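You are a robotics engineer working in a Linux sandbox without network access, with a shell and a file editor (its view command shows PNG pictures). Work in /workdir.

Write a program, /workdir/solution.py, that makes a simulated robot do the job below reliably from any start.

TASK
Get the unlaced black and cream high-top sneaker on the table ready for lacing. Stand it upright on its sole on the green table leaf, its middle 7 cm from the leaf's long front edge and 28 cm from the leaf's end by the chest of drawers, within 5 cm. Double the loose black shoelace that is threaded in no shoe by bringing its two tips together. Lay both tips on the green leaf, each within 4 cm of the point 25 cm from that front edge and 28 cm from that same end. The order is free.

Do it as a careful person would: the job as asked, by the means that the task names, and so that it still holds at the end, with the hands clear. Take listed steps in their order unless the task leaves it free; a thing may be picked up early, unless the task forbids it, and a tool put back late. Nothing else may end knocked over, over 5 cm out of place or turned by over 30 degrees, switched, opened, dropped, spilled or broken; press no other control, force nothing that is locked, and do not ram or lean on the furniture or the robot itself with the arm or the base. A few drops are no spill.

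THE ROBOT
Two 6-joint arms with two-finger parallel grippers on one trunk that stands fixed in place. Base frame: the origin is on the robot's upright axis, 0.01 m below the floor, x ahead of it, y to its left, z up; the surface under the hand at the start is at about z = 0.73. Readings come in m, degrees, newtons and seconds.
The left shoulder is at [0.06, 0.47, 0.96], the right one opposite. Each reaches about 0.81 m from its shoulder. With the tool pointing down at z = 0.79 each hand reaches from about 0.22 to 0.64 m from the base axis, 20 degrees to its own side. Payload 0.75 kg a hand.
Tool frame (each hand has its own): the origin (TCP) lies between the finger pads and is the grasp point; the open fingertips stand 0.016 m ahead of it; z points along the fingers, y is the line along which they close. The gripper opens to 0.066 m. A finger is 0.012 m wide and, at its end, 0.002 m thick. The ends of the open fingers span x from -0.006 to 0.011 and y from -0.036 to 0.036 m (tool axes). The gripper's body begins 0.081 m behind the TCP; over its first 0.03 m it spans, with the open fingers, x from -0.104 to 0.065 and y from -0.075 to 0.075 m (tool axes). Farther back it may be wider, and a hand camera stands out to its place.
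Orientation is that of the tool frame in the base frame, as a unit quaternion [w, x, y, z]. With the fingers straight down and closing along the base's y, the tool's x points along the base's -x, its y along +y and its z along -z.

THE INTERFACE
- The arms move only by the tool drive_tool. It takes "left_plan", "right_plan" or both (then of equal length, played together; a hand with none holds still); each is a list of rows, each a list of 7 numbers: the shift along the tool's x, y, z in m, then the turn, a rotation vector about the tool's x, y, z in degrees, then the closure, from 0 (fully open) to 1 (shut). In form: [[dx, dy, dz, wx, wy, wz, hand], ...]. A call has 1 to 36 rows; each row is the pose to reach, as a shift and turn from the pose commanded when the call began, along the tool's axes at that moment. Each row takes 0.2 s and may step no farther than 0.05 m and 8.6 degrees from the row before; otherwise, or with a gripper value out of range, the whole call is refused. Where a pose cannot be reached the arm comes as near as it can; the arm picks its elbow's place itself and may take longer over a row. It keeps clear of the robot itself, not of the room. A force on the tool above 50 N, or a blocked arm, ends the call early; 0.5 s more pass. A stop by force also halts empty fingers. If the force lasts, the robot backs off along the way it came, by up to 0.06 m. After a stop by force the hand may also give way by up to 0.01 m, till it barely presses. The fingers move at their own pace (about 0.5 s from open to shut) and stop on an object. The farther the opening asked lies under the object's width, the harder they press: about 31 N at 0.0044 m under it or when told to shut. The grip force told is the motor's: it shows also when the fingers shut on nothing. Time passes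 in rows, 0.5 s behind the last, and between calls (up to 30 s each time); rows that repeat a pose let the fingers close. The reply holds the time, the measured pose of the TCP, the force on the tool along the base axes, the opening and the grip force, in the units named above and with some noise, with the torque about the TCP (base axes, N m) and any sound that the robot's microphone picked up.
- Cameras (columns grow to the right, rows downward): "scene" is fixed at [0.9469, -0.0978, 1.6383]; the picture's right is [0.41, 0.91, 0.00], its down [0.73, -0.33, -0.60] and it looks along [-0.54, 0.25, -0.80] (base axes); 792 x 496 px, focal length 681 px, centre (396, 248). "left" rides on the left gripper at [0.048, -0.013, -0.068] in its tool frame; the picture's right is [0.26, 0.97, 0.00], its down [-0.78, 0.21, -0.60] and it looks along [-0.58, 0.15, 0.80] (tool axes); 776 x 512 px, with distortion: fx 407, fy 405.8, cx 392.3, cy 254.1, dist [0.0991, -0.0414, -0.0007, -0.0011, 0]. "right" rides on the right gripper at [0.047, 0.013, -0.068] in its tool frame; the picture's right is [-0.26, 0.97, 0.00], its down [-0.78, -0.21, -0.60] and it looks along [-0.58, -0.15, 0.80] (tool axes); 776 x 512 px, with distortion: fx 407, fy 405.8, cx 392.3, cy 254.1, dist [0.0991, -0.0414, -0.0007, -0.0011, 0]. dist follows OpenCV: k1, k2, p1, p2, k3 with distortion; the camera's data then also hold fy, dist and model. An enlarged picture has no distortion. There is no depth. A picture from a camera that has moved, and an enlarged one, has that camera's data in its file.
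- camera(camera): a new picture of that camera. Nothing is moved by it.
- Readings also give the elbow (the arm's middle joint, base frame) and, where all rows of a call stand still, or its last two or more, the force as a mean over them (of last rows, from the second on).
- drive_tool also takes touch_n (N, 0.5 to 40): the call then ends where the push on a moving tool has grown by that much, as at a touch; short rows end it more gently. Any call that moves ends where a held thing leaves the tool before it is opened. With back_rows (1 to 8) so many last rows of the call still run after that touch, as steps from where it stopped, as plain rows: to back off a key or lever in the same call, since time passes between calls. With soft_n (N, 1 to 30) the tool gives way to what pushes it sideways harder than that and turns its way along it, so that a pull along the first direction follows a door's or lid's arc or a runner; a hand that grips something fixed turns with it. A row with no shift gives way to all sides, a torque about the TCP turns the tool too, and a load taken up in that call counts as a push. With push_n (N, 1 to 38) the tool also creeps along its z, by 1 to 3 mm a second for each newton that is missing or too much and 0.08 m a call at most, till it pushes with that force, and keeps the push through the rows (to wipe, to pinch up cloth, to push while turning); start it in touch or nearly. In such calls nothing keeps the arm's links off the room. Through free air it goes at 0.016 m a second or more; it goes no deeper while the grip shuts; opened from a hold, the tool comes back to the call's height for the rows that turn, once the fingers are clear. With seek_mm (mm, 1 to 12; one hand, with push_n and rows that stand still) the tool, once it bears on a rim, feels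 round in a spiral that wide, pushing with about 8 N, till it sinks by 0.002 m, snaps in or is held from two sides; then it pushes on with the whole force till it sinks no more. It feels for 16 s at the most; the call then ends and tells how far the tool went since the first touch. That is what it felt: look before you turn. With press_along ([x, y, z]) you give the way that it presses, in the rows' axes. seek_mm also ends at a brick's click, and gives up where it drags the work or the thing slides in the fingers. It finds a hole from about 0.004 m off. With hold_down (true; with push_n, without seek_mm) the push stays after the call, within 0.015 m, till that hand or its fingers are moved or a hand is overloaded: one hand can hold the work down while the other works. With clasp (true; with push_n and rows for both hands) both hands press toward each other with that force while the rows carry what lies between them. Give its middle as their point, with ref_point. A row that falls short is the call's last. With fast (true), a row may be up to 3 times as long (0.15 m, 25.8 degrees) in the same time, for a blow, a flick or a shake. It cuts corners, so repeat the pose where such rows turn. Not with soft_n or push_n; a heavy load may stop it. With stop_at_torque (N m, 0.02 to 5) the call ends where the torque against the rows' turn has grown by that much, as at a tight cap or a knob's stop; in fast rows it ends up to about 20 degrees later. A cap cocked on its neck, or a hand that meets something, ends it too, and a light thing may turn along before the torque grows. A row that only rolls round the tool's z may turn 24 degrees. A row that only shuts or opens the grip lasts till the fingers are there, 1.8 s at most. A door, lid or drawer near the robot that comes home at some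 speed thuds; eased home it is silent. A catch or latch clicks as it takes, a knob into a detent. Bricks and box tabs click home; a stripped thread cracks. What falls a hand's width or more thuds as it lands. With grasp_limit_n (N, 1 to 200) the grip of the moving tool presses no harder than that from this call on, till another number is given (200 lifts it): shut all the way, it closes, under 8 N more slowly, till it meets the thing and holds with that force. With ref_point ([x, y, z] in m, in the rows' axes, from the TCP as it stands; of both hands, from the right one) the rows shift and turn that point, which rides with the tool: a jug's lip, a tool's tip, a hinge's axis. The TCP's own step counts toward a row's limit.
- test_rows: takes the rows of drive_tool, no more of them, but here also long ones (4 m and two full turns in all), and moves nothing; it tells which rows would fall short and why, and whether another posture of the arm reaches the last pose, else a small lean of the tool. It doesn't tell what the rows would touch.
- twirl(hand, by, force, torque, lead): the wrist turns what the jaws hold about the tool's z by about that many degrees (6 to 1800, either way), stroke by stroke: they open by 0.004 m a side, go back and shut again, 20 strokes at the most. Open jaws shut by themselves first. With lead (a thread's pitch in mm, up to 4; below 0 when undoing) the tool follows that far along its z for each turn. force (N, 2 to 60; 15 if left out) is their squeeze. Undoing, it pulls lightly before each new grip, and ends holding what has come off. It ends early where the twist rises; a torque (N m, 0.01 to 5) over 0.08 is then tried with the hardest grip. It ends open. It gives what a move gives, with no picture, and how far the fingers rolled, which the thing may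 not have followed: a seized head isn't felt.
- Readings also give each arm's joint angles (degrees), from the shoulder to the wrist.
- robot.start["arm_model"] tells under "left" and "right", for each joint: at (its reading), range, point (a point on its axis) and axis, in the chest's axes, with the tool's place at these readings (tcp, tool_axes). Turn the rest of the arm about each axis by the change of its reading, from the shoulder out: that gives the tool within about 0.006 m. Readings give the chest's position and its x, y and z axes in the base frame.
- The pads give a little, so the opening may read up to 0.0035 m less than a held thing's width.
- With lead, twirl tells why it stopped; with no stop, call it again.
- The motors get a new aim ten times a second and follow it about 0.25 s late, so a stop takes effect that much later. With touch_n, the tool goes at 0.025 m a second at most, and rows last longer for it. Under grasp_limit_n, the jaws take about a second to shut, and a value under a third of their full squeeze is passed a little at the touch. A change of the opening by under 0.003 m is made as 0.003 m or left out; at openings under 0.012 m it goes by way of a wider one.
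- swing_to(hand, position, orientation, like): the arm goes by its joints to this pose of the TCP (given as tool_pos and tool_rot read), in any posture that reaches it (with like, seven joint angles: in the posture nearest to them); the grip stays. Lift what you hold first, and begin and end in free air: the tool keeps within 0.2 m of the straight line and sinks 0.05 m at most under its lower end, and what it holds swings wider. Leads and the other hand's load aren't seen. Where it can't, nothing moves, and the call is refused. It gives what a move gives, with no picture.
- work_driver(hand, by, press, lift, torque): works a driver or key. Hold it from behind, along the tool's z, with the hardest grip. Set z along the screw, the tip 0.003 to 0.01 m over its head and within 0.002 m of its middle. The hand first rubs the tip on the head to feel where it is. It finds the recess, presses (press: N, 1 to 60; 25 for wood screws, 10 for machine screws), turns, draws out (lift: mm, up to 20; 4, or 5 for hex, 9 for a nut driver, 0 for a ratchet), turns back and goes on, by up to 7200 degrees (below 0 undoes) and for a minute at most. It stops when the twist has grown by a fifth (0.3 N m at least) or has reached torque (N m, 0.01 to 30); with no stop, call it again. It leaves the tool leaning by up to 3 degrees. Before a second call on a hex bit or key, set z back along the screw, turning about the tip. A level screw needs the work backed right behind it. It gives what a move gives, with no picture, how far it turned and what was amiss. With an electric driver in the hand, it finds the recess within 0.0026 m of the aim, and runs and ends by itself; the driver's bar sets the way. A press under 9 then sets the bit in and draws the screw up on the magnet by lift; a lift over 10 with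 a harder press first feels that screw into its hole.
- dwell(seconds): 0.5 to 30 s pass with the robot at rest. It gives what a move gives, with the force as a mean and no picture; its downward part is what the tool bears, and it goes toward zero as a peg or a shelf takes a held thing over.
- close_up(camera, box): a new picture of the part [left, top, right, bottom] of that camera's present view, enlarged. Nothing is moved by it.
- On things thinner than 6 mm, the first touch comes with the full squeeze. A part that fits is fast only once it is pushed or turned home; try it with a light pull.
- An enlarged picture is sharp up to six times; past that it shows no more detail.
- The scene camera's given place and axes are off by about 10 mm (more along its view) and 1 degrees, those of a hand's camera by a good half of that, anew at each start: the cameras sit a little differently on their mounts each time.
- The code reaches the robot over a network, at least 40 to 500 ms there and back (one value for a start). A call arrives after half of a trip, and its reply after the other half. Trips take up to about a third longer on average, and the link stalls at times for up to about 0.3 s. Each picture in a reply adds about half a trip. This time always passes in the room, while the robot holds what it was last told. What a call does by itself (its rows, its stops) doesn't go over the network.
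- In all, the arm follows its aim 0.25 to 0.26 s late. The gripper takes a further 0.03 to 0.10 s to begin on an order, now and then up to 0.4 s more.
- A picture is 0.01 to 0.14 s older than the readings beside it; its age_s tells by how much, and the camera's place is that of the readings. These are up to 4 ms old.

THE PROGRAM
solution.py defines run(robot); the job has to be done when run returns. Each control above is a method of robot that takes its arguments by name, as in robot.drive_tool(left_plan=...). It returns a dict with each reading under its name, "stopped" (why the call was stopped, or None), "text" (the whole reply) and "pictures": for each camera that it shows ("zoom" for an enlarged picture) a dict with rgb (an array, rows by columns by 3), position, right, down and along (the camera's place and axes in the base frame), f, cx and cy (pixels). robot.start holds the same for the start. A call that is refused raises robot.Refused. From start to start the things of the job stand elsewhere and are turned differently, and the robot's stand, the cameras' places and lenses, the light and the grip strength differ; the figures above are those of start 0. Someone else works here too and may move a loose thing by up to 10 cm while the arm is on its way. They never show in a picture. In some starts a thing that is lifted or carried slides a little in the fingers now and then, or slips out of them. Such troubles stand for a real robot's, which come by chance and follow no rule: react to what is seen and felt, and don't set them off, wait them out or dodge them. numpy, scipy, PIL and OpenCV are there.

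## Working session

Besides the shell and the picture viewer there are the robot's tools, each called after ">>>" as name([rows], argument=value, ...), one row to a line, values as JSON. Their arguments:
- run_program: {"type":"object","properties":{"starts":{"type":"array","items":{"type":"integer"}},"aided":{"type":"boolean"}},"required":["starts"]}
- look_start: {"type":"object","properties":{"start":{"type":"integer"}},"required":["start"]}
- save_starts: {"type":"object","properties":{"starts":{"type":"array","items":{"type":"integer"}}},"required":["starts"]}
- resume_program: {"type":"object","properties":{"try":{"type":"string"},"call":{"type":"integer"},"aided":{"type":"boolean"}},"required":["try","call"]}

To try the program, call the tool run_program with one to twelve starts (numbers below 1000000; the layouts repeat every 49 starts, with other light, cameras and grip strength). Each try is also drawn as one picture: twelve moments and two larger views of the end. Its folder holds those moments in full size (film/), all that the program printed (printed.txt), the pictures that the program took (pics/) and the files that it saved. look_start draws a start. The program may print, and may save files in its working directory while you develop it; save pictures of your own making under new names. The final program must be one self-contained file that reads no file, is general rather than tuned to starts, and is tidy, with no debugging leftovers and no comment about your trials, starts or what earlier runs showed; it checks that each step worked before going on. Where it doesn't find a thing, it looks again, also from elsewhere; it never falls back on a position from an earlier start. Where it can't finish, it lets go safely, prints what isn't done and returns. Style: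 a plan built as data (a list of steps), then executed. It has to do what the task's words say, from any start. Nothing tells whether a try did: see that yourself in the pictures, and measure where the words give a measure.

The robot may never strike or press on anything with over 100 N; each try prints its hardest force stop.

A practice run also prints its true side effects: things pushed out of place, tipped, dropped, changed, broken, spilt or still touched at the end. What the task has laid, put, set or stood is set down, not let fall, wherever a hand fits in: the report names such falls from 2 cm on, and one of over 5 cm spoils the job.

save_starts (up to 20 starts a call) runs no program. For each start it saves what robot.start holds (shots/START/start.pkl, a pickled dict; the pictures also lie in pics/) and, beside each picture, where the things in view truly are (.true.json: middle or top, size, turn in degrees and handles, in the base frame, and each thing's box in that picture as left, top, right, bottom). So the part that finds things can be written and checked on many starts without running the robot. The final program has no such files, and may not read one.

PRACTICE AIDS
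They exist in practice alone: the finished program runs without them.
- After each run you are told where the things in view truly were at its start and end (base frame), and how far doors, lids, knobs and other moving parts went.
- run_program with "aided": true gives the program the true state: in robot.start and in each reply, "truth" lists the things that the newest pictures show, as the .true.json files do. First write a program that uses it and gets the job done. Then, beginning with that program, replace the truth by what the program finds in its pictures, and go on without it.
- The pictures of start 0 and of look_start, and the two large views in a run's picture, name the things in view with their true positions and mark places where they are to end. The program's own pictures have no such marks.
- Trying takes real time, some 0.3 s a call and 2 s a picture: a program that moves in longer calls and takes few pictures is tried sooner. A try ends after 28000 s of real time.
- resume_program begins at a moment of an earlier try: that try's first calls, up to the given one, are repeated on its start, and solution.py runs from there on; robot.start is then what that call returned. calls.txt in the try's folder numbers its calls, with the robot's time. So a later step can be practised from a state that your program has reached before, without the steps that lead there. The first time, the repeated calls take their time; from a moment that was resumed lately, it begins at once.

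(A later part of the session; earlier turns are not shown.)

View /workdir/dev/out/sheet24.png

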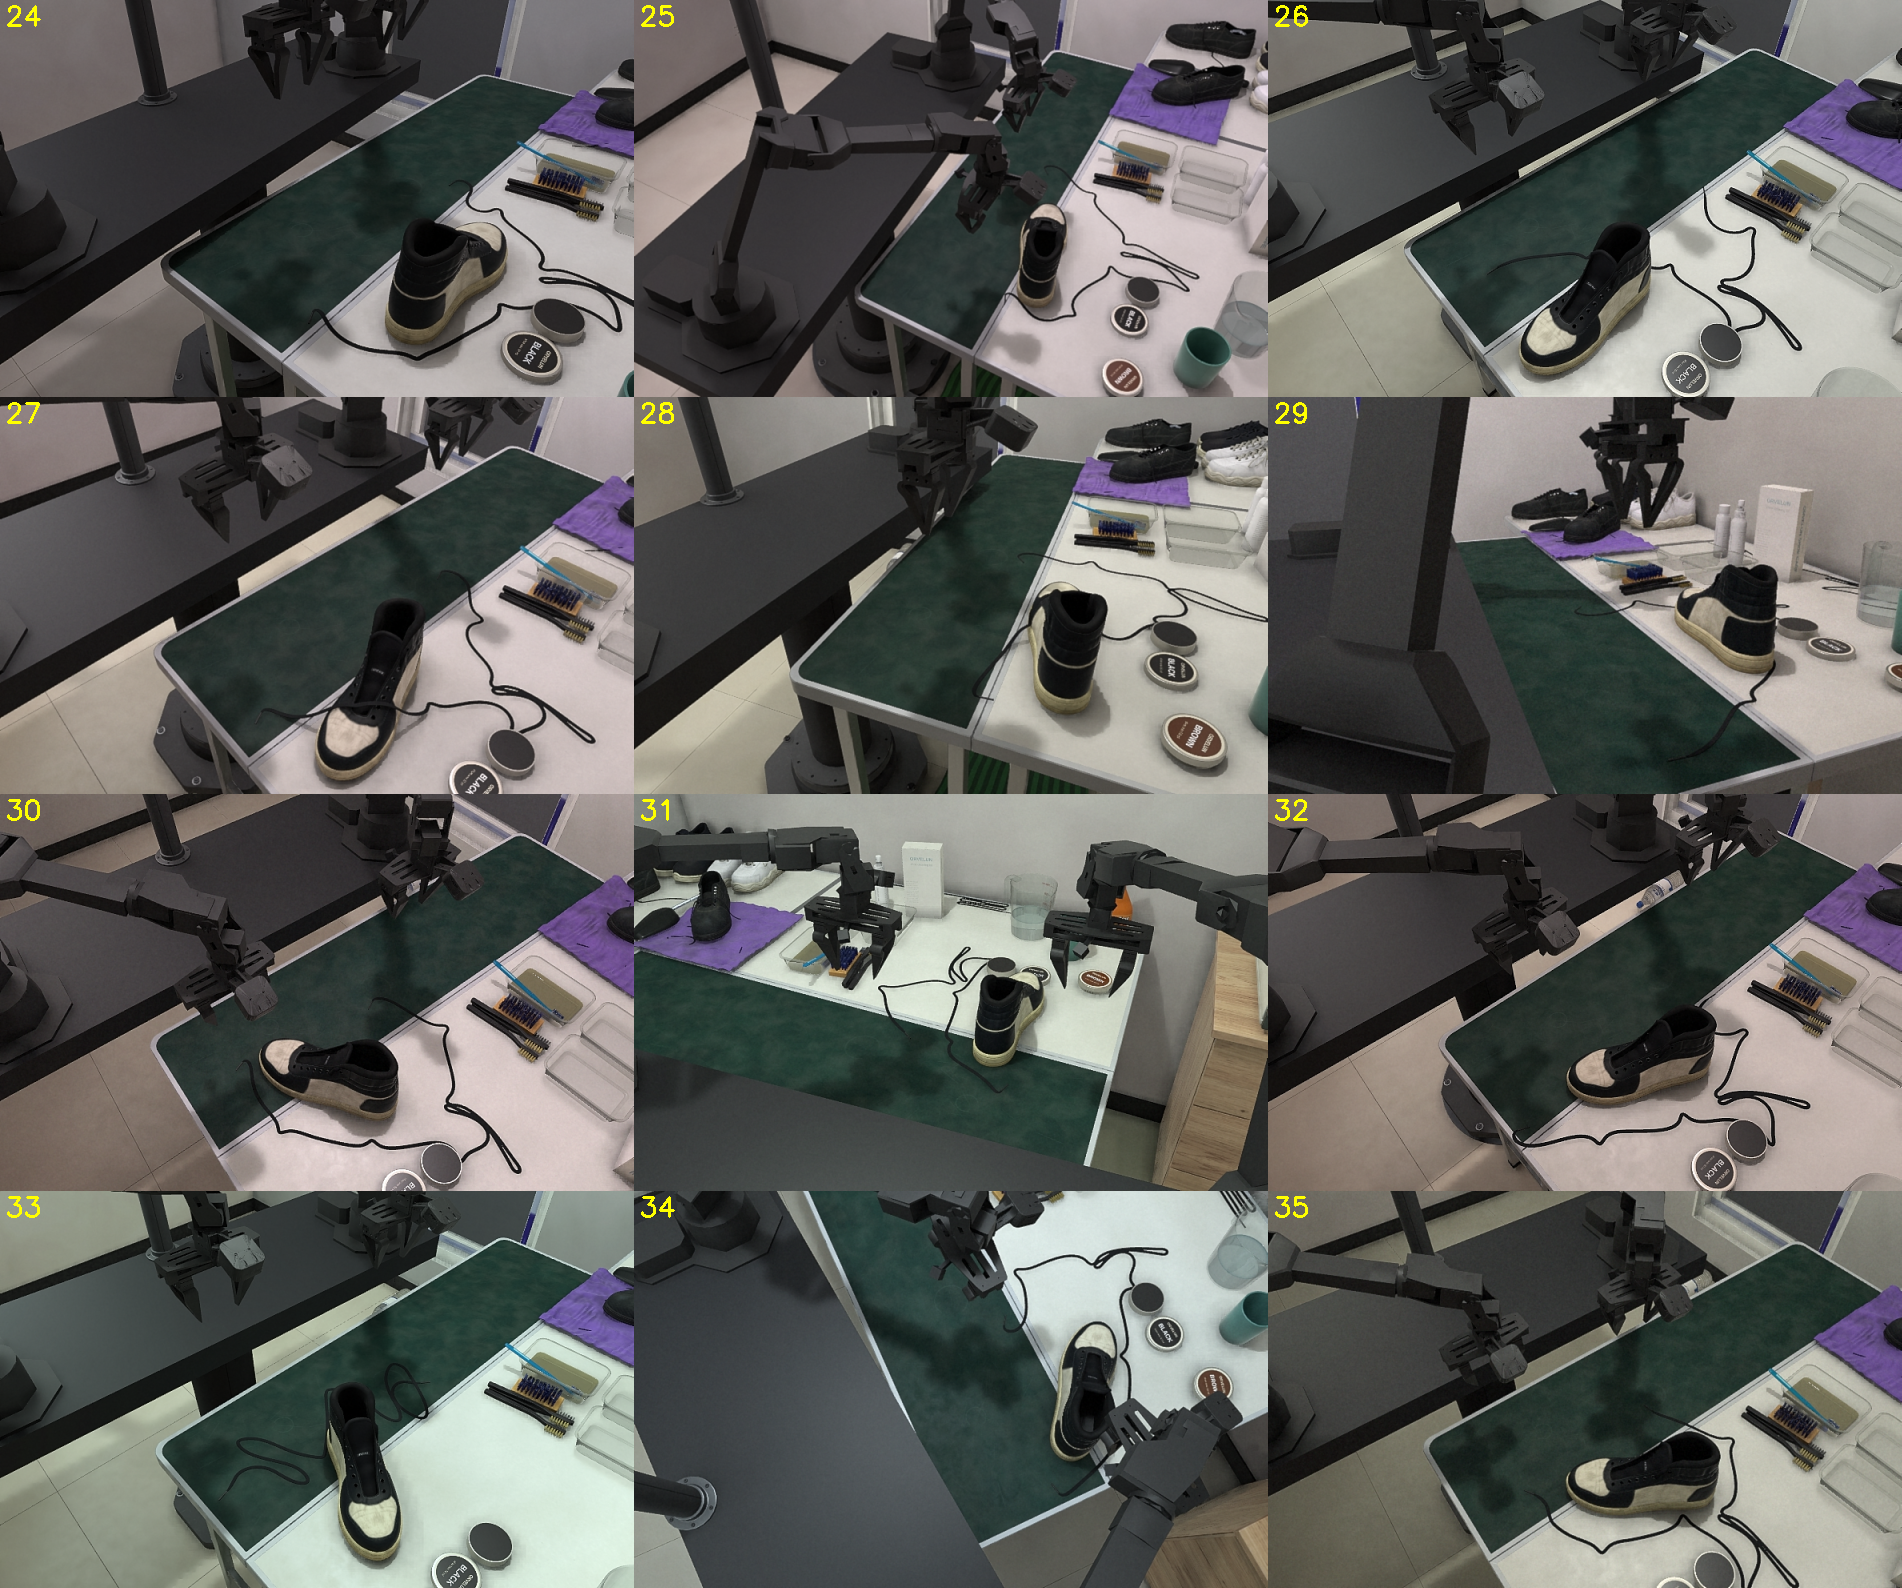

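View /workdir/dev/out/sheet36.png

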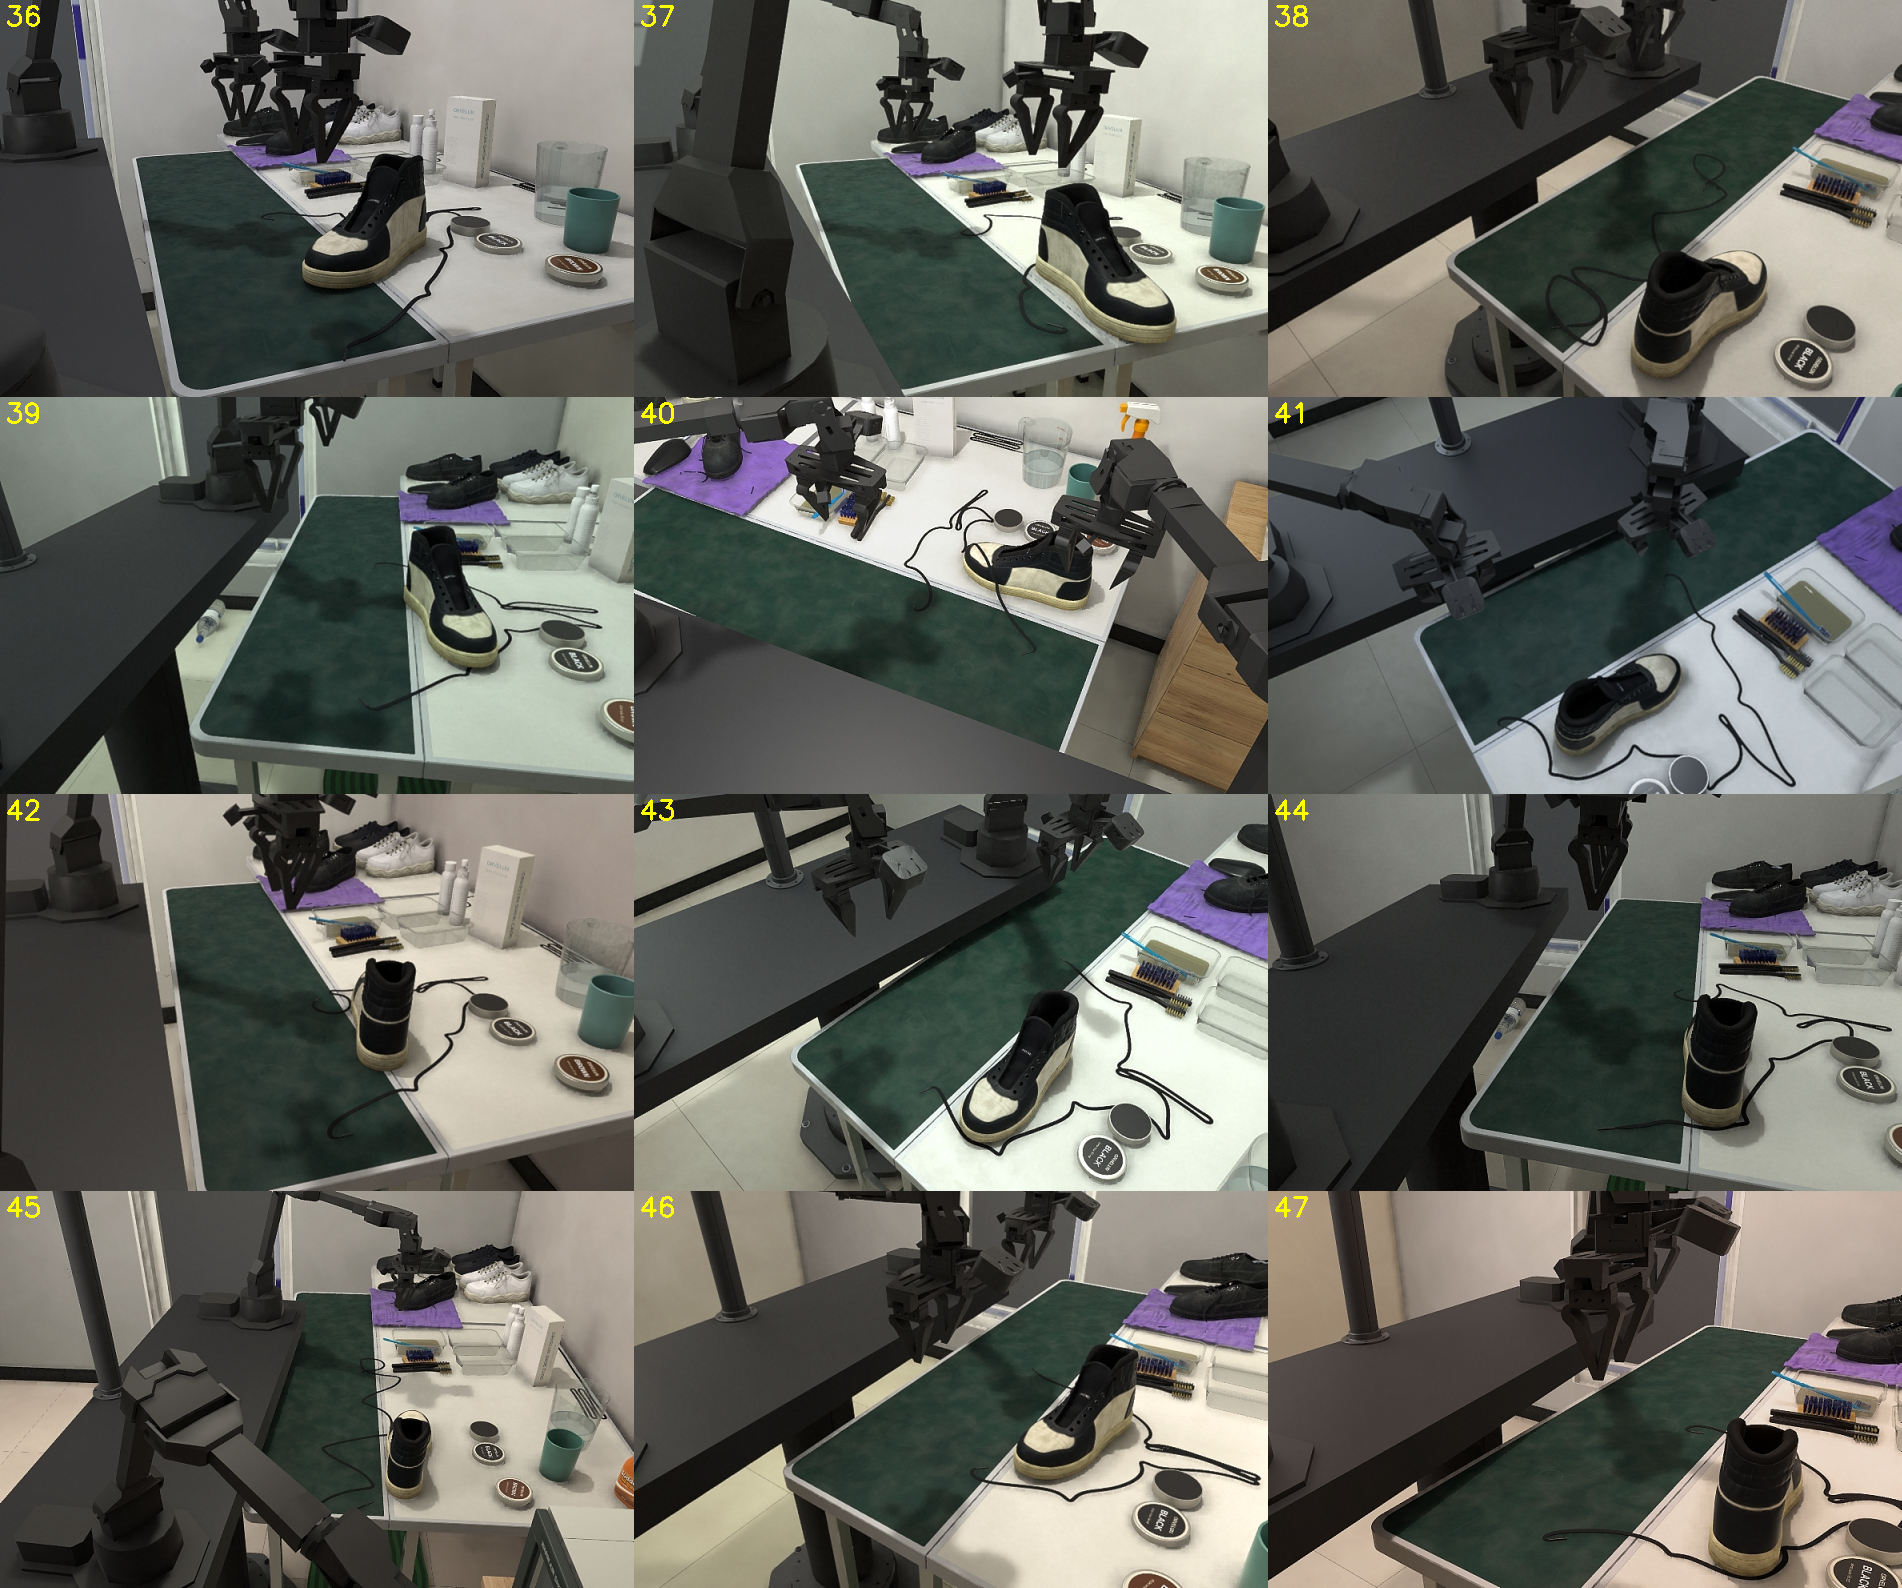

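```bash
cd /workdir; cat > solution.py <<'E'
import numpy as np, time, os, sys, pickle
from scipy.spatial.transform import Rotation as Rot
def pose(r,h):
    q=r[h+'_tool_rot']; return np.array(r[h+'_tool_pos']), Rot.from_quat([q[1],q[2],q[3],q[0]])
def run(robot):
    print(os.getcwd(), os.listdir('.'), os.path.exists('/workdir/dev'), [a for a in dir(robot) if not a.startswith('_')])
    r=robot.start
    print(r.keys())
    t=time.time()
    r=robot.drive_tool(left_plan=[[0,0,-0.03*i,0,0,0,0] for i in (1,2,3,4,4,4)])
    print(time.time()-t, r['text'], {k:type(v) for k,v in r['pictures'].items()}, type(r['pictures']))
    t=time.time()
    r=robot.drive_tool(left_plan=[[0,0,0,0,0,0,1]]*3, right_plan=[[0,0,0,0,0,0,1]]*3)
    print(time.time()-t, r['text'], list(r['pictures']))
    t=time.time()
    r=robot.camera(camera='left')
    print(time.time()-t, r['text'], list(r['pictures']), r.keys())
    t=time.time()
    r=robot.close_up(camera='left',box=[300,150,500,300])
    print(time.time()-t, r['text'], {k:{a:(b.shape if a=='rgb' else b) for a,b in v.items()} for k,v in r['pictures'].items()})
    r=robot.test_rows(left_plan=[[-0.6,0,0,0,0,0,0]])
    print(r)
    r=robot.dwell(seconds=1)
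    print(r['text'])
    t=time.time()
    r=robot.drive_tool(left_plan=[[0,0,0.04*i,0,0,0,1] for i in range(1,8)])
    print(time.time()-t, r['text'])
    r=robot.drive_tool(left_plan=[[0,0,0.005*i,0,0,0,1] for i in range(1,14)],touch_n=4)
    print(r['stopped'], r['text'])
    r=robot.drive_tool(left_plan=[[0,0,0,0,0,0,1] for i in range(1,4)])
    print(r['stopped'], r['text'])
    r=robot.drive_tool(left_plan=[[0,0,-0.02*i,0,0,0,0] for i in range(1,4)])
    print(r['stopped'], r['text'])
    print(r.get('truth'))
E
```

```text
(no output)
```

>>> run_program(starts=[0], aided=true)

```text
start 0: the program ran to its end; ended at 16 s after 10 calls; force stops 0; side effects: none; picture: runs/005_start0/film.png
truly, at the start (base frame, m): high-top sneaker middle [0.531, 0.126, 0.805], turned -8.0 degrees; table front leaf top [0.327, 0.387, 0.73], turned -86.0 degrees; lace tip middle [0.468, 0.337, 0.731], turned 79.0 degrees; lace tip middle [0.487, -0.075, 0.731], turned 134.0 degrees; left-foot high-top tongue middle [0.534, 0.125, 0.818], turned to -0.6 degrees (shut -14.0, open 5.0); brass wire brush middle [0.611, 0.41, 0.734], turned 12.0 degrees; brass wire brush middle [0.606, 0.428, 0.743], turned 15.0 degrees; steel wire brush middle [0.607, 0.445, 0.734], turned 14.0 degrees; scrubbing brush middle [0.602, 0.471, 0.747], turned 13.0 degrees; shoelace middle [0.682, 0.176, 0.731]; toothbrush middle [0.576, 0.516, 0.768], turned 14.0 degrees; plastic tub middle [0.598, 0.555, 0.752], turned -82.0 degrees
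truly, at the end (base frame, m): high-top sneaker middle [0.531, 0.126, 0.805], turned -8.0 degrees; table front leaf top [0.327, 0.387, 0.73], turned -86.0 degrees; lace tip middle [0.468, 0.337, 0.731], turned 79.0 degrees; lace tip middle [0.487, -0.075, 0.731], turned 134.0 degrees; left-foot high-top tongue middle [0.534, 0.125, 0.818], turned to -0.6 degrees (shut -14.0, open 5.0); brass wire brush middle [0.611, 0.41, 0.734], turned 12.0 degrees; brass wire brush middle [0.606, 0.428, 0.743], turned 15.0 degrees; steel wire brush middle [0.607, 0.445, 0.734], turned 14.0 degrees; scrubbing brush middle [0.602, 0.471, 0.747], turned 13.0 degrees; shoelace middle [0.682, 0.176, 0.731]; toothbrush middle [0.576, 0.516, 0.768], turned 14.0 degrees; plastic tub middle [0.598, 0.555, 0.752], turned -82.0 degrees; shoe wax tin middle [0.754, 0.122, 0.738], turned -76.0 degrees; tin lid middle [0.756, 0.039, 0.735], turned -86.0 degrees
truly, parts that move: left-foot high-top tongue turns from -14 (shut) to 5 (open) degrees: -0.6 at the start, -0.6 to -0.6 on the way, -0.6 at the end
rot: [-0.003, 0.0, 1.0, -0.006]
right_force: [-1.4, -2.6, -1.5]
right_wrist_torque: [-0.12, -0.03, -0.04]
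right_opening: 0.0
right_finger_force: 23.8
right_joint angles: [62.5, 30.2, 0.0, 49.7, 0.1, 101.0, 62.4]
right_elbow: [0.154, -0.2899, 1.1889]
left joints allow a turn about the tool's z of: [210.0, -140.0]
chest position: [0.0001, -0.0001, 0.96]
chest axes: [[1.0, 0.0, 0.0], [0.0, 1.0, 0.0], [0.0, 0.0, 1.0]]
[{'name': 'high-top sneaker', 'centre': [0.531, 0.126, 0.805], 'size': [0.288, 0.107, 0.151], 'yaw': -8.0, 'tilt': 0, 'foot_top_z': [0.73, 0.881]}, {'name': 'table front leaf', 'top': [0.327, 0.387, 0.73], 'size': [1.195, 0.3], 'yaw': -86.0}, {'name': 'lace tip', 'centre': [0.468, 0.337, 0.731], 'size': [0.022, 0.003, 0.003], 'yaw': 79.0, 'tilt': 2, 'foot_top_z': [0.73, 0.733]}, {'name': 'lace tip', 'centre': [0.487, -0.075, 0.731], 'size': [0.022, 0.003, 0.003], 'yaw': 134.0, 'tilt': 2, 'foot_top_z': [0.73, 0.733]}, {'name': 'left-foot high-top tongue', 'centre': [0.534, 0.125, 0.818], 'handles': [[0.492, 0.131, 0.871]], 'moves': 'turns', 'axis': [0.14, 0.99, 0.0], 'pivot': [0.599, 0.116, 0.783], 'now': -0.6, 'shut_open': [-14.0, 5.0]}, {'name': 'brass wire brush', 'centre': [0.611, 0.41, 0.734], 'size': [0.176, 0.029, 0.009], 'yaw': 12.0, 'tilt': 0, 'foot_top_z': [0.73, 0.739]}, {'name': 'brass wire brush', 'centre': [0.606, 0.428, 0.743], 'size': [0.176, 0.029, 0.009], 'yaw': 15.0, 'tilt': 0, 'foot_top_z': [0.739, 0.748]}, {'name': 'steel wire brush', 'centre': [0.607, 0.445, 0.734], 'size': [0.176, 0.029, 0.009], 'yaw': 14.0, 'tilt': 180, 'foot_top_z': [0.73, 0.739]}, {'name': 'scrubbing brush', 'centre': [0.602, 0.471, 0.747], 'size': [0.098, 0.046, 0.035], 'yaw': 13.0, 'tilt': 0, 'foot_top_z': [0.73, 0.765]}, {'name': 'shoelace', 'centre': [0.682, 0.176, 0.731], 'corners': [[0.666, -0.044, 0.731], [0.848, 0.235, 0.731], [0.466, 0.327, 0.731], [0.498, -0.086,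 0.731]], 'top_z': 0.731}, {'name': 'toothbrush', 'centre': [0.576, 0.516, 0.768], 'size': [0.188, 0.012, 0.015], 'yaw': 14.0, 'tilt': 17, 'foot_top_z': [0.734, 0.803]}, {'name': 'plastic tub', 'centre': [0.598, 0.555, 0.752], 'size': [0.117, 0.165, 0.045], 'yaw': -82.0, 'tilt': 0, 'foot_top_z': [0.73, 0.775]}, {'name': 'shoe wax tin', 'centre': [0.754, 0.122, 0.738], 'size': [0.07, 0.07, 0.017], 'yaw': -76.0, 'tilt': 0, 'foot_top_z': [0.73, 0.747]}, {'name': 'tin lid', 'centre': [0.756, 0.039, 0.735], 'size': [0.077, 0.077, 0.011], 'yaw': -86.0, 'tilt': 0, 'foot_top_z': [0.73, 0.741]}]
```

```bash
cd /workdir/runs/005_start0; ls . pics; cat calls.txt; grep -v "^chest\|elbow\|^\[{" printed.txt | cut -c1-600 | head -150
```

```text
.:
calls.txt
film
film.png
pics
printed.txt
solution.py

pics:
000_left.json
000_left.png
000_right.json
000_right.png
000_scene.json
000_scene.png
003_left.json
003_left.png
004_zoom.json
004_zoom.png
1 1.9 s drive_tool
2 3.8 s drive_tool
3 4.1 s camera
4 4.7 s close_up
5 5.2 s test_rows
6 7.0 s dwell
7 9.3 s drive_tool
8 12.5 s drive_tool
9 14.0 s drive_tool
10 15.5 s drive_tool
/workdir/runs/005_start0 ['.link', 'solution.py', 'printed.txt', 'pics'] True ['Refused', 'start']
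1.1656758785247803 time_s: 1.9
left_tool_pos: [0.372, 0.2453, 1.0556]
left_tool_rot: [-0.016, 0.0, 1.0, 0.012]
left_force: [-1.5, 1.6, -9.1]
left_mean force: [-0.35, 1.02, -8.42]
left_wrist_torque: [-0.31, -0.23, -0.02]
left_opening: 0.066
left_finger_force: 0.0
left_joint angles: [35.8, 6.4, 0.0, 82.9, 0.0, 93.1, 35.7]
right_tool_pos: [0.2886, -0.0311, 1.0421]
right_tool_rot: [-0.004, 0.0, 1.0, -0.007]
right_force: [6.9, 13.8, 8.6]
right_mean force: [6.89, 13.98, 8.22]
right_wrist_torque: [-0.4, 0.14, -0.01]
right_opening: 0.066
right_finger_force: 0.1
right_joint angles: [62.5, 30.2, 0.0, 49.7, 0.1, 101.0, 62.4]
left joints allow a turn about the tool's z of: [210.0, -140.0]
1.0228407382965088 time_s: 3.8
left_tool_pos: [0.3719, 0.2454, 1.0561]
left_tool_rot: [-0.017, 0.0, 1.0, 0.012]
left_force: [1.0, -0.2, -7.7]
left_mean force: [0.26, 0.06, -7.98]
left_wrist_torque: [-0.12, -0.23, 0.0]
left_opening: 0.0
left_finger_force: 22.7
left_joint angles: [35.8, 6.4, 0.0, 82.8, 0.0, 93.2, 35.7]
right_tool_pos: [0.2886, -0.0311, 1.0421]
right_tool_rot: [-0.004, 0.0, 1.0, -0.007]
right_force: [-1.6, -3.3, -1.0]
right_mean force: [0.29, 0.68, 0.44]
right_wrist_torque: [-0.11, -0.02, -0.04]
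right_opening: 0.0
right_finger_force: 23.9
right_joint angles: [62.5, 30.2, 0.0, 49.7, 0.1, 101.0, 62.4]
left joints allow a turn about the tool's z of: [210.0, -140.0]
right joints allow a turn about the tool's z of: [110.0, -230.0]
1.0258300304412842 taken ['left'] dict_keys(['stopped', 'text', 'taken', 'truth', 'pictures'])
0.8055934906005859 3.43 times; it has an f, cx and cy of its own {'zoom': {'position': array([0.3261, 0.2315, 1.1243]), 'right': array([-0.2548,  0.9664,  0.0338]), 'down': array([0.7959, 0.1898, 0.5749]), 'along': array([ 0.5492,  0.1734, -0.8175]), 'f': 1394.8, 'cx': 361.6, 'cy': 355.4, 'age_s': 0.02, 'rgb': (513, 776, 3)}}
{'stopped': None, 'text': 'left hand would fall short: row 1 (row 1: the arm is stretched; short by 0.441 m and 0.0 degrees; no clear posture reaches the last pose from here)', 'left hand would fall short': 'row 1 (row 1: the arm is stretched; short by 0.441 m and 0.0 degrees; no clear posture reaches the last pose from here)', 'truth': [{'name': 'high-top sneaker', 'centre': [0.531, 0.126, 0.805], 'size': [0.288, 0.107, 0.151], 'yaw': -8.0, 'tilt': 0, 'foot_top_z': [0.73, 0.881]}, {'name': 'table front leaf', 'top': [0.327, 0.387, 0.73], 'size': [1.195, 0.3], 'yaw': -86.0}, {'name': 'lace tip
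time_s: 7.0
left_tool_pos: [0.3719, 0.2454, 1.0561]
left_tool_rot: [-0.017, 0.0, 1.0, 0.012]
left_force: [1.1, -0.5, -7.8]
left_mean force: [0.6, -0.15, -7.51]
left_wrist_torque: [-0.12, -0.23, 0.03]
left_opening: 0.0
left_finger_force: 23.5
left_joint angles: [35.8, 6.4, 0.0, 82.8, 0.0, 93.2, 35.7]
right_tool_pos: [0.2886, -0.0311, 1.0421]
right_tool_rot: [-0.004, 0.0, 1.0, -0.007]
right_force: [-0.8, -2.4, -1.4]
right_mean force: [-1.44, -2.72, -1.18]
right_wrist_torque: [-0.12, -0.04, -0.05]
right_opening: 0.0
right_finger_force: 24.5
right_joint angles: [62.5, 30.2, 0.0, 49.7, 0.1, 101.0, 62.4]
1.4122653007507324 time_s: 9.3
left_tool_pos: [0.372, 0.2442, 0.7947]
left_tool_rot: [0.0, 0.001, 1.0, 0.0]
left_force: [3.1, -1.1, 5.6]
left_wrist_torque: [0.08, 0.2, 0.01]
left_opening: 0.0
left_finger_force: 23.1
left_joint angles: [35.9, 24.0, 0.0, 111.9, 0.0, 44.2, 35.7]
right_tool_pos: [0.2886, -0.0311, 1.0421]
right_tool_rot: [-0.004, 0.0, 1.0, -0.007]
right_force: [-1.7, -2.3, -0.3]
right_wrist_torque: [-0.12, -0.07, -0.02]
right_opening: 0.0
right_finger_force: 23.7
right_joint angles: [62.5, 30.2, 0.0, 49.7, 0.1, 101.0, 62.4]
left joints allow a turn about the tool's z of: [210.0, -140.0]
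stopped in row 12 (left hand): the force on the tool changed by as much as was asked; the commanded pose now lies on the row's line, as far along as the tool got time_s: 12.5
left_tool_pos: [0.3715, 0.2448, 0.7459]
left_tool_rot: [0.0, 0.001, 1.0, 0.001]
left_force: [-2.0, 1.4, 1.1]
left_wrist_torque: [-0.2, -0.16, 0.04]
left_opening: 0.0
left_finger_force: 23.3
left_joint angles: [35.9, 31.0, 0.0, 112.4, -0.1, 36.7, 35.8]
right_tool_pos: [0.2886, -0.0311, 1.0421]
right_tool_rot: [-0.004, 0.0, 1.0, -0.007]
right_force: [-1.4, -2.3, -1.0]
right_wrist_torque: [-0.12, -0.05, -0.01]
right_opening: 0.0
right_finger_force: 23.8
right_joint angles: [62.5, 30.2, 0.0, 49.7, 0.1, 101.0, 62.4]
left joints allow a turn about the tool's z of: [210.0, -140.0]
stopped in row 12 (left hand): the force on the tool changed by as much as was asked; the commanded pose now lies on the row's line, as far along as the tool got
None time_s: 14.0
left_tool_pos: [0.3715, 0.2448, 0.7459]
left_tool_rot: [0.0, 0.002, 1.0, 0.001]
left_force: [-2.4, 2.2, 0.7]
left_mean force: [-2.12, 1.58, 1.7]
left_wrist_torque: [-0.21, -0.19, 0.03]
left_opening: 0.0
left_finger_force: 22.7
left_joint angles: [35.9, 31.0, 0.0, 112.4, -0.1, 36.7, 35.8]
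right_tool_pos: [0.2886, -0.0311, 1.0421]
right_tool_rot: [-0.004, 0.0, 1.0, -0.007]
right_force: [-1.0, -1.9, -1.1]
right_mean force: [-1.55, -2.23, -1.35]
right_wrist_torque: [-0.15, -0.03, -0.04]
right_opening: 0.0
right_finger_force: 24.4
right_joint angles: [62.5, 30.2, 0.0, 49.7, 0.1, 101.0, 62.4]
left joints allow a turn about the tool's z of: [210.0, -140.0]
None time_s: 15.5
left_tool_pos: [0.3666, 0.2494, 0.7953]
left_tool_rot: [-0.013, 0.001, 1.0, 0.009]
left_force: [-2.2, 2.4, -9.2]
left_wrist_torque: [-0.15, -0.26, -0.01]
left_opening: 0.066
left_finger_force: 0.0
left_joint angles: [35.7, 23.8, 0.0, 112.2, 0.1, 45.8, 35.5]
right_tool_pos: [0.2886, -0.0311, 1.0421]
right_tool_rot: [-0.003, 0.0, 1.0, -0.006]
right_force: [-1.4, -2.6, -1.5]
right_wrist_torque: [-0.12, -0.03, -0.04]
right_opening: 0.0
right_finger_force: 23.8
right_joint angles: [62.5, 30.2, 0.0, 49.7, 0.1, 101.0, 62.4]
left joints allow a turn about the tool's z of: [210.0, -140.0]
```

```bash
cd /workdir/runs/005_start0; python3 -c "
import cv2,numpy as np
a=cv2.imread('pics/003_left.png');b=cv2.imread('pics/004_zoom.png')[:512]
cv2.imwrite('/workdir/dev/out/a.png',np.hstack([a,b]))"
```

```text
(no output)
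```

View /workdir/dev/out/a.png

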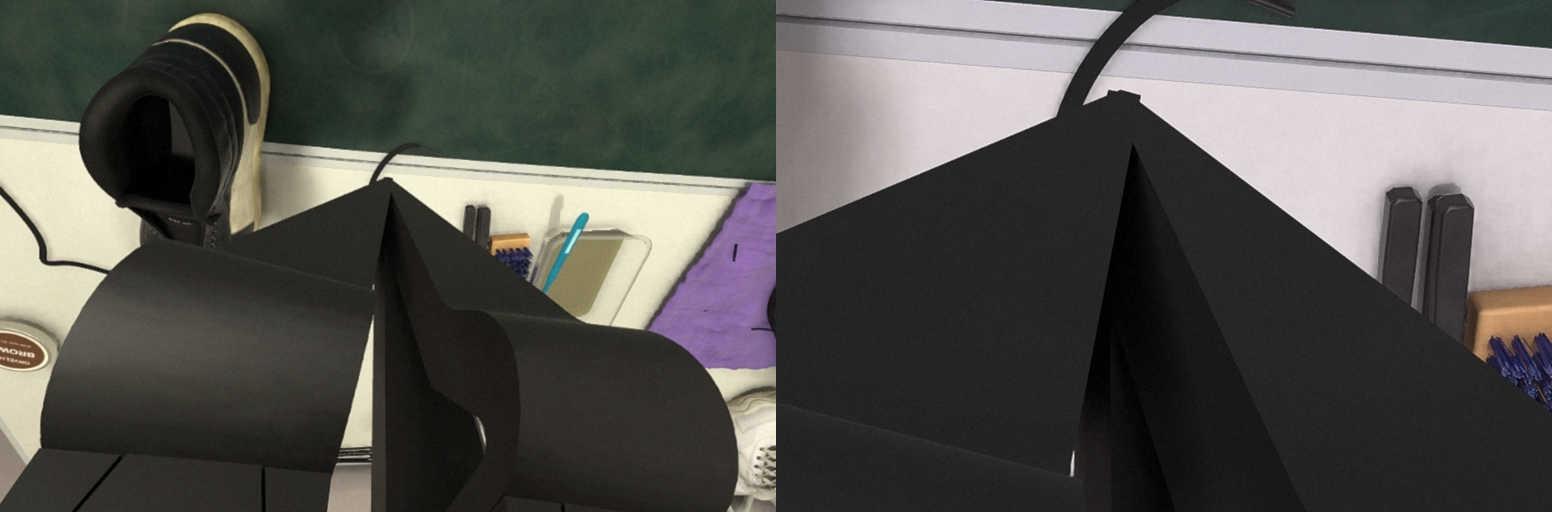

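```bash
cd /workdir; cat > dev/kin.py <<'E'
import numpy as np
from scipy.spatial.transform import Rotation as Rot
SH={'left':np.array([0.06,0.47,0.96]),'right':np.array([0.06,-0.47,0.96])}
UP,OFF,FORE,HAND=0.3059,np.degrees(np.arctan2(0.06,0.3)),0.3,0.2
def Rz(a): return Rot.from_euler('z',a,degrees=True).as_matrix()
def Ry(a): return Rot.from_euler('y',a,degrees=True).as_matrix()
def Rx(a): return Rot.from_euler('x',a,degrees=True).as_matrix()
DOWN=np.diag([-1.,1,-1])
def ik(hand,p,R):
    """joint angles (right-arm sign convention) and the wrist's distance"""
    w=p-HAND*R[:,2]-SH[hand]
    d=np.linalg.norm(w)
    j1=np.degrees(np.arctan2(w[1],w[0])); r=np.hypot(w[0],w[1])
    dd=min(d,UP+FORE-1e-6)
    a=np.degrees(np.arccos((UP**2+dd**2-FORE**2)/(2*UP*dd)))
    b=np.degrees(np.arccos((FORE**2+dd**2-UP**2)/(2*FORE*dd)))
    e=np.degrees(np.arctan2(w[2],r))
    j2=90-(e+a)-OFF; pitch=b-e; j4=pitch+90-j2
    F=Rz(j1)@Ry(pitch)@Ry(90)   # z along forearm
    M=F.T@R
    j5,j6,j7=Rot.from_matrix(M).as_euler('ZYZ',degrees=True)
    return np.array([j1,j2,j4,j5,j6,j7]),d
def tool(yaw,tilt=0,az=0):
    ax=Rz(az)@np.array([0,-1.,0])
    return Rot.from_rotvec(ax*np.radians(tilt)).as_matrix()@Rz(yaw)@DOWN
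if __name__=='__main__':
    np.set_printoptions(precision=1,suppress=True)
    q=lambda q:Rot.from_quat([q[1],q[2],q[3],q[0]]).as_matrix()
    print(ik('left',np.array([0.3697, 0.2464, 0.9468]),q([-0.005, 0.001, 1.0, 0.004])),[35.8, 8.3, 0.0, 101.5, 0.0, 70.9, 35.7])
    print(ik('right',np.array([0.2886, -0.031, 1.0424]),q([-0.003, 0.0, 1.0, -0.006])),[62.5, 30.2, 0.0, 49.6, 0.0, 101.0, 62.4])
    for p,yaw,tilt,az in [((0.3,-0.2,1.15),0,0,0),((0.25,-0.2,1.2),0,0,0),((0.4,-0.15,1.15),-110,35,45),((0.4,-0.15,1.15),-110,55,45),((0.45,0.0,0.75),50,30,50),((0.45,0.0,0.75),50,40,50),((0.55,0.0,0.86),50,45,45)]:
        print(p,yaw,tilt,ik('right',np.array(p),tool(yaw,tilt,az)))
E
python3 dev/kin.py
python3 - <<'E'
import pickle,numpy as np
for s in range(0,49):
    d=pickle.load(open(f'/workdir/shots/{s}/start.pkl','rb'))
    p=d['pictures']
    print(s,d['left_tool_pos'],d['right_tool_pos'],p['scene']['position'].round(2),round(p['scene']['f']),p['scene']['rgb'].shape[:2],'dist' in p['scene'],p['left']['rgb'].shape[:2],p['left']['f'],p['left'].get('dist',[0])[0], d['left_opening'])
E
```

```text
(array([-35.8,   8.2, 101.6,   0. ,  71. , -35.7]), np.float64(0.4275042271462148)) [35.8, 8.3, 0.0, 101.5, 0.0, 70.9, 35.7]
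(array([ 62.5,  30.1,  49.7,  -0. , 100.9,  62.5]), np.float64(0.5721725912922253)) [62.5, 30.2, 0.0, 49.6, 0.0, 101.0, 62.4]
(0.3, -0.2, 1.15) 0 0 (array([ 48.4,   3.1,  68.7,   0. , 108.2,  48.4]), np.float64(0.5316013544000804))
(0.25, -0.2, 1.2) 0 0 (array([ 54.9,   1. ,  60.9,   0. , 118.1,  54.9]), np.float64(0.5500909015790026))
(0.4, -0.15, 1.15) -110 35 (array([ 42.7,  -0.6,  80.3,   1.5,  65.3, 152.5]), np.float64(0.49928197586172357))
(0.4, -0.15, 1.15) -110 55 (array([ 42.3, -10.7, 100.9,   3.8,  34.9, 150.3]), np.float64(0.42985535510568346))
(0.45, 0.0, 0.75) 50 30 (array([50.4, 50.8, 75.9, -0.5, 23.2,  0.8]), np.float64(0.5120627450551086))
(0.45, 0.0, 0.75) 50 40 (array([50.4, 49.1, 84.8, -2.4,  6.1,  2.7]), np.float64(0.48551508303334806))
(0.55, 0.0, 0.86) 50 45 (array([43.5, 47.4, 65.6,  2.8, 22. , -8.7]), np.float64(0.5391806086577466))
0 [0.3697, 0.2464, 0.9468] [0.2886, -0.031, 1.0424] [ 0.95 -0.1   1.64] 681 (496, 792) False (512, 776) 407.0 0.0991 0.066
1 [0.3883, 0.1534, 0.9589] [0.4188, -0.2449, 1.02] [ 0.75 -0.44  1.57] 546 (496, 792) False (512, 776) 407.0 0.0991 0.0661
2 [0.3318, 0.1251, 0.993] [0.3733, -0.1877, 0.9326] [-0.36 -0.42  1.27] 681 (496, 792) False (512, 776) 407.0 0.0991 0.066
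3 [0.3946, 0.1386, 0.9673] [0.3785, -0.1763, 0.9427] [ 0.67 -0.66  1.23] 681 (496, 792) False (512, 776) 407.0 0.0991 0.0661
4 [0.3288, 0.1324, 0.9974] [0.3197, -0.151, 1.0385] [ 0.86 -0.54  1.32] 637 (496, 792) False (512, 776) 407.0 0.0991 0.066
5 [0.3602, 0.213, 0.9536] [0.3204, -0.1517, 1.0368] [ 0.75 -0.12  1.75] 626 (496, 792) False (512, 776) 407.0 0.0991 0.0661
6 [0.3237, 0.1441, 1.0096] [0.4341, -0.2398, 0.9513] [-0.31 -0.45  1.32] 681 (496, 792) False (512, 776) 407.0 0.0991 0.0659
7 [0.3823, 0.1695, 0.9853] [0.3298, -0.1292, 1.0293] [-0.23 -0.49  1.25] 681 (496, 792) False (512, 776) 407.0 0.0991 0.0659
8 [0.3237, 0.1443, 1.0294] [0.334, -0.1167, 1.0297] [ 0.67 -0.6   1.28] 566 (496, 792) False (512, 776) 407.0 0.0991 0.066
9 [0.3635, 0.2075, 0.9736] [0.3556, -0.6803, 0.9855] [0.52 0.02 2.17] 444 (496, 792) False (512, 776) 407.0 0.0991 0.066
10 [0.3843, 0.1654, 0.964] [0.3778, -0.1783, 0.9622] [ 0.28 -0.72  1.05] 637 (496, 792) False (512, 776) 407.0 0.0991 0.066
11 [0.3661, 0.2027, 1.03] [0.4028, -0.109, 0.9428] [-0.16 -0.36  1.51] 681 (496, 792) False (512, 776) 407.0 0.0991 0.066
12 [0.4702, 0.2743, 0.9551] [0.3399, -0.0987, 1.0107] [ 0.95 -0.4   1.41] 634 (496, 792) False (512, 776) 407.0 0.0991 0.066
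13 [0.384, 0.1657, 0.9768] [0.3999, -0.1934, 0.9727] [ 0.9  -0.42  1.48] 603 (496, 792) False (512, 776) 407.0 0.0991 0.0659
14 [0.4654, 0.312, 0.9579] [0.4027, -0.1107, 0.9506] [ 0.94 -0.19  1.63] 631 (496, 792) False (512, 776) 407.0 0.0991 0.066
15 [0.3844, 0.1651, 0.9486] [0.3741, -0.1865, 0.9588] [ 0.79 -0.65  1.24] 638 (496, 792) False (512, 776) 407.0 0.0991 0.066
16 [0.435, 0.3556, 0.9992] [0.3483, -0.0637, 0.9659] [ 0.9  -0.09  1.65] 582 (496, 792) False (512, 776) 407.0 0.0991 0.066
17 [0.3133, 0.7308, 1.0108] [0.3853, -0.1603, 0.9647] [ 0.16 -0.85  1.06] 681 (496, 792) False (512, 776) 407.0 0.0991 0.066
18 [0.3415, 0.0932, 0.9883] [0.3492, -0.2302, 1.0275] [ 0.31 -0.78  1.08] 616 (496, 792) False (512, 776) 407.0 0.0991 0.0659
19 [0.4213, 0.299, 1.0208] [0.3447, -0.0801, 0.9696] [ 0.88 -0.14  1.65] 606 (496, 792) False (512, 776) 407.0 0.0991 0.066
20 [0.3754, 0.1839, 1.0134] [0.3756, -0.1831, 0.9452] [ 0.98 -0.32  1.45] 626 (496, 792) False (512, 776) 407.0 0.0991 0.066
21 [0.4173, 0.2336, 0.9913] [0.3316, -0.1234, 1.0412] [ 0.57 -0.55  1.43] 595 (496, 792) False (512, 776) 407.0 0.0991 0.0659
22 [0.4254, 0.2282, 0.9364] [0.3918, -0.1463, 0.9797] [ 0.68 -0.63  1.25] 613 (496, 792) False (512, 776) 407.0 0.0991 0.0659
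23 [0.3892, 0.2826, 0.9898] [0.4003, -0.1194, 0.9654] [ 0.39 -1.03  1.08] 681 (496, 792) False (512, 776) 407.0 0.0991 0.066
24 [0.3395, 0.1003, 1.0382] [0.3201, -0.1514, 1.0358] [ 0.72 -0.66  1.28] 610 (496, 792) False (512, 776) 407.0 0.0991 0.066
25 [0.3708, 0.1936, 0.9467] [0.3963, -0.1312, 0.9343] [ 0.65 -0.81  1.7 ] 681 (496, 792) False (512, 776) 407.0 0.0991 0.0661
26 [0.3669, 0.2002, 1.0299] [0.3294, -0.1288, 1.0212] [ 0.85 -0.39  1.48] 594 (496, 792) False (512, 776) 407.0 0.0991 0.066
27 [0.4169, 0.2908, 1.0166] [0.3408, -0.0957, 1.0237] [ 0.81 -0.42  1.44] 616 (496, 792) False (512, 776) 407.0 0.0991 0.066
28 [0.3342, 0.1174, 1.0349] [0.3972, -0.1308, 0.9711] [ 0.66 -0.61  1.23] 575 (496, 792) False (512, 776) 407.0 0.0991 0.066
29 [0.4854, 0.3436, 0.963] [0.3391, -0.1008, 1.0034] [ 0.1  -0.68  1.12] 680 (496, 792) False (512, 776) 407.0 0.0991 0.0659
30 [0.4106, 0.2135, 0.9983] [0.3896, -0.1494, 0.962] [ 0.83 -0.31  1.61] 600 (496, 792) False (512, 776) 407.0 0.0991 0.066
31 [0.3418, 0.0898, 0.976] [0.4036, -0.273, 0.9775] [-0.32 -0.3   1.46] 681 (496, 792) False (512, 776) 407.0 0.0991 0.066
32 [0.4073, 0.3086, 1.0065] [0.3496, -0.0523, 0.9719] [ 0.81 -0.31  1.55] 578 (496, 792) False (512, 776) 407.0 0.0991 0.0659
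33 [0.3621, 0.2084, 1.0063] [0.3252, -0.1397, 1.0348] [ 0.9  -0.4   1.48] 620 (496, 792) False (512, 776) 407.0 0.0991 0.0659
34 [0.3497, 0.0563, 1.0156] [0.404, -0.3181, 0.9953] [ 0.12 -0.3   1.78] 681 (496, 792) False (512, 776) 407.0 0.0991 0.0661
35 [0.367, 0.2009, 0.9669] [0.2829, -0.0599, 0.9232] [ 0.86 -0.25  1.61] 613 (496, 792) False (512, 776) 407.0 0.0991 0.0659
36 [0.3852, 0.1629, 0.9311] [0.3787, -0.176, 0.9386] [ 0.14 -0.71  1.04] 661 (496, 792) False (512, 776) 407.0 0.0991 0.0661
37 [0.3965, 0.13, 0.9277] [0.4406, -0.2629, 0.9642] [ 0.06 -0.79  1.09] 645 (496, 792) False (512, 776) 407.0 0.0991 0.0661
38 [0.3459, 0.0762, 1.0383] [0.3647, -0.2043, 1.0357] [ 0.78 -0.59  1.3 ] 598 (496, 792) False (512, 776) 407.0 0.0991 0.0659
39 [0.3653, 0.2047, 1.0471] [0.3427, -0.0894, 1.0095] [ 0.52 -0.68  1.17] 583 (496, 792) False (512, 776) 407.0 0.0991 0.066
40 [0.3248, 0.1424, 1.0395] [0.3885, -0.2466, 1.0086] [-0.21 -0.28  1.59] 681 (496, 792) False (512, 776) 407.0 0.0991 0.066
41 [0.3686, 0.1976, 0.9583] [0.3239, -0.1424, 0.9996] [ 0.81 -0.17  1.67] 627 (496, 792) False (512, 776) 407.0 0.0991 0.0659
42 [0.3947, 0.1361, 0.9644] [0.3374, -0.1072, 1.0205] [ 0.18 -0.68  1.21] 656 (496, 792) False (512, 776) 407.0 0.0991 0.0659
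43 [0.3645, 0.304, 0.9994] [0.2821, -0.0664, 1.0236] [ 0.79 -0.36  1.46] 590 (496, 792) False (512, 776) 407.0 0.0991 0.0661
44 [0.3426, 0.0902, 1.0183] [0.3628, -0.2089, 1.0357] [ 0.41 -0.71  1.16] 583 (496, 792) False (512, 776) 407.0 0.0991 0.0659
45 [0.4724, 0.3088, 0.9795] [0.442, -0.7347, 0.9138] [ 0.42 -1.03  1.53] 681 (496, 792) False (512, 776) 407.0 0.0991 0.066
46 [0.3817, 0.2356, 0.977] [0.4039, -0.1064, 0.962] [ 0.72 -0.57  1.23] 588 (496, 792) False (512, 776) 407.0 0.0991 0.0659
47 [0.3497, 0.0522, 0.9722] [0.4326, -0.273, 0.9689] [ 0.64 -0.76  1.13] 681 (496, 792) False (512, 776) 407.0 0.0991 0.0659
48 [0.3864, 0.1585, 0.9396] [0.3602, -0.2123, 1.0198] [-0.19 -0.52  1.31] 681 (496, 792) False (512, 776) 407.0 0.0991 0.066
```

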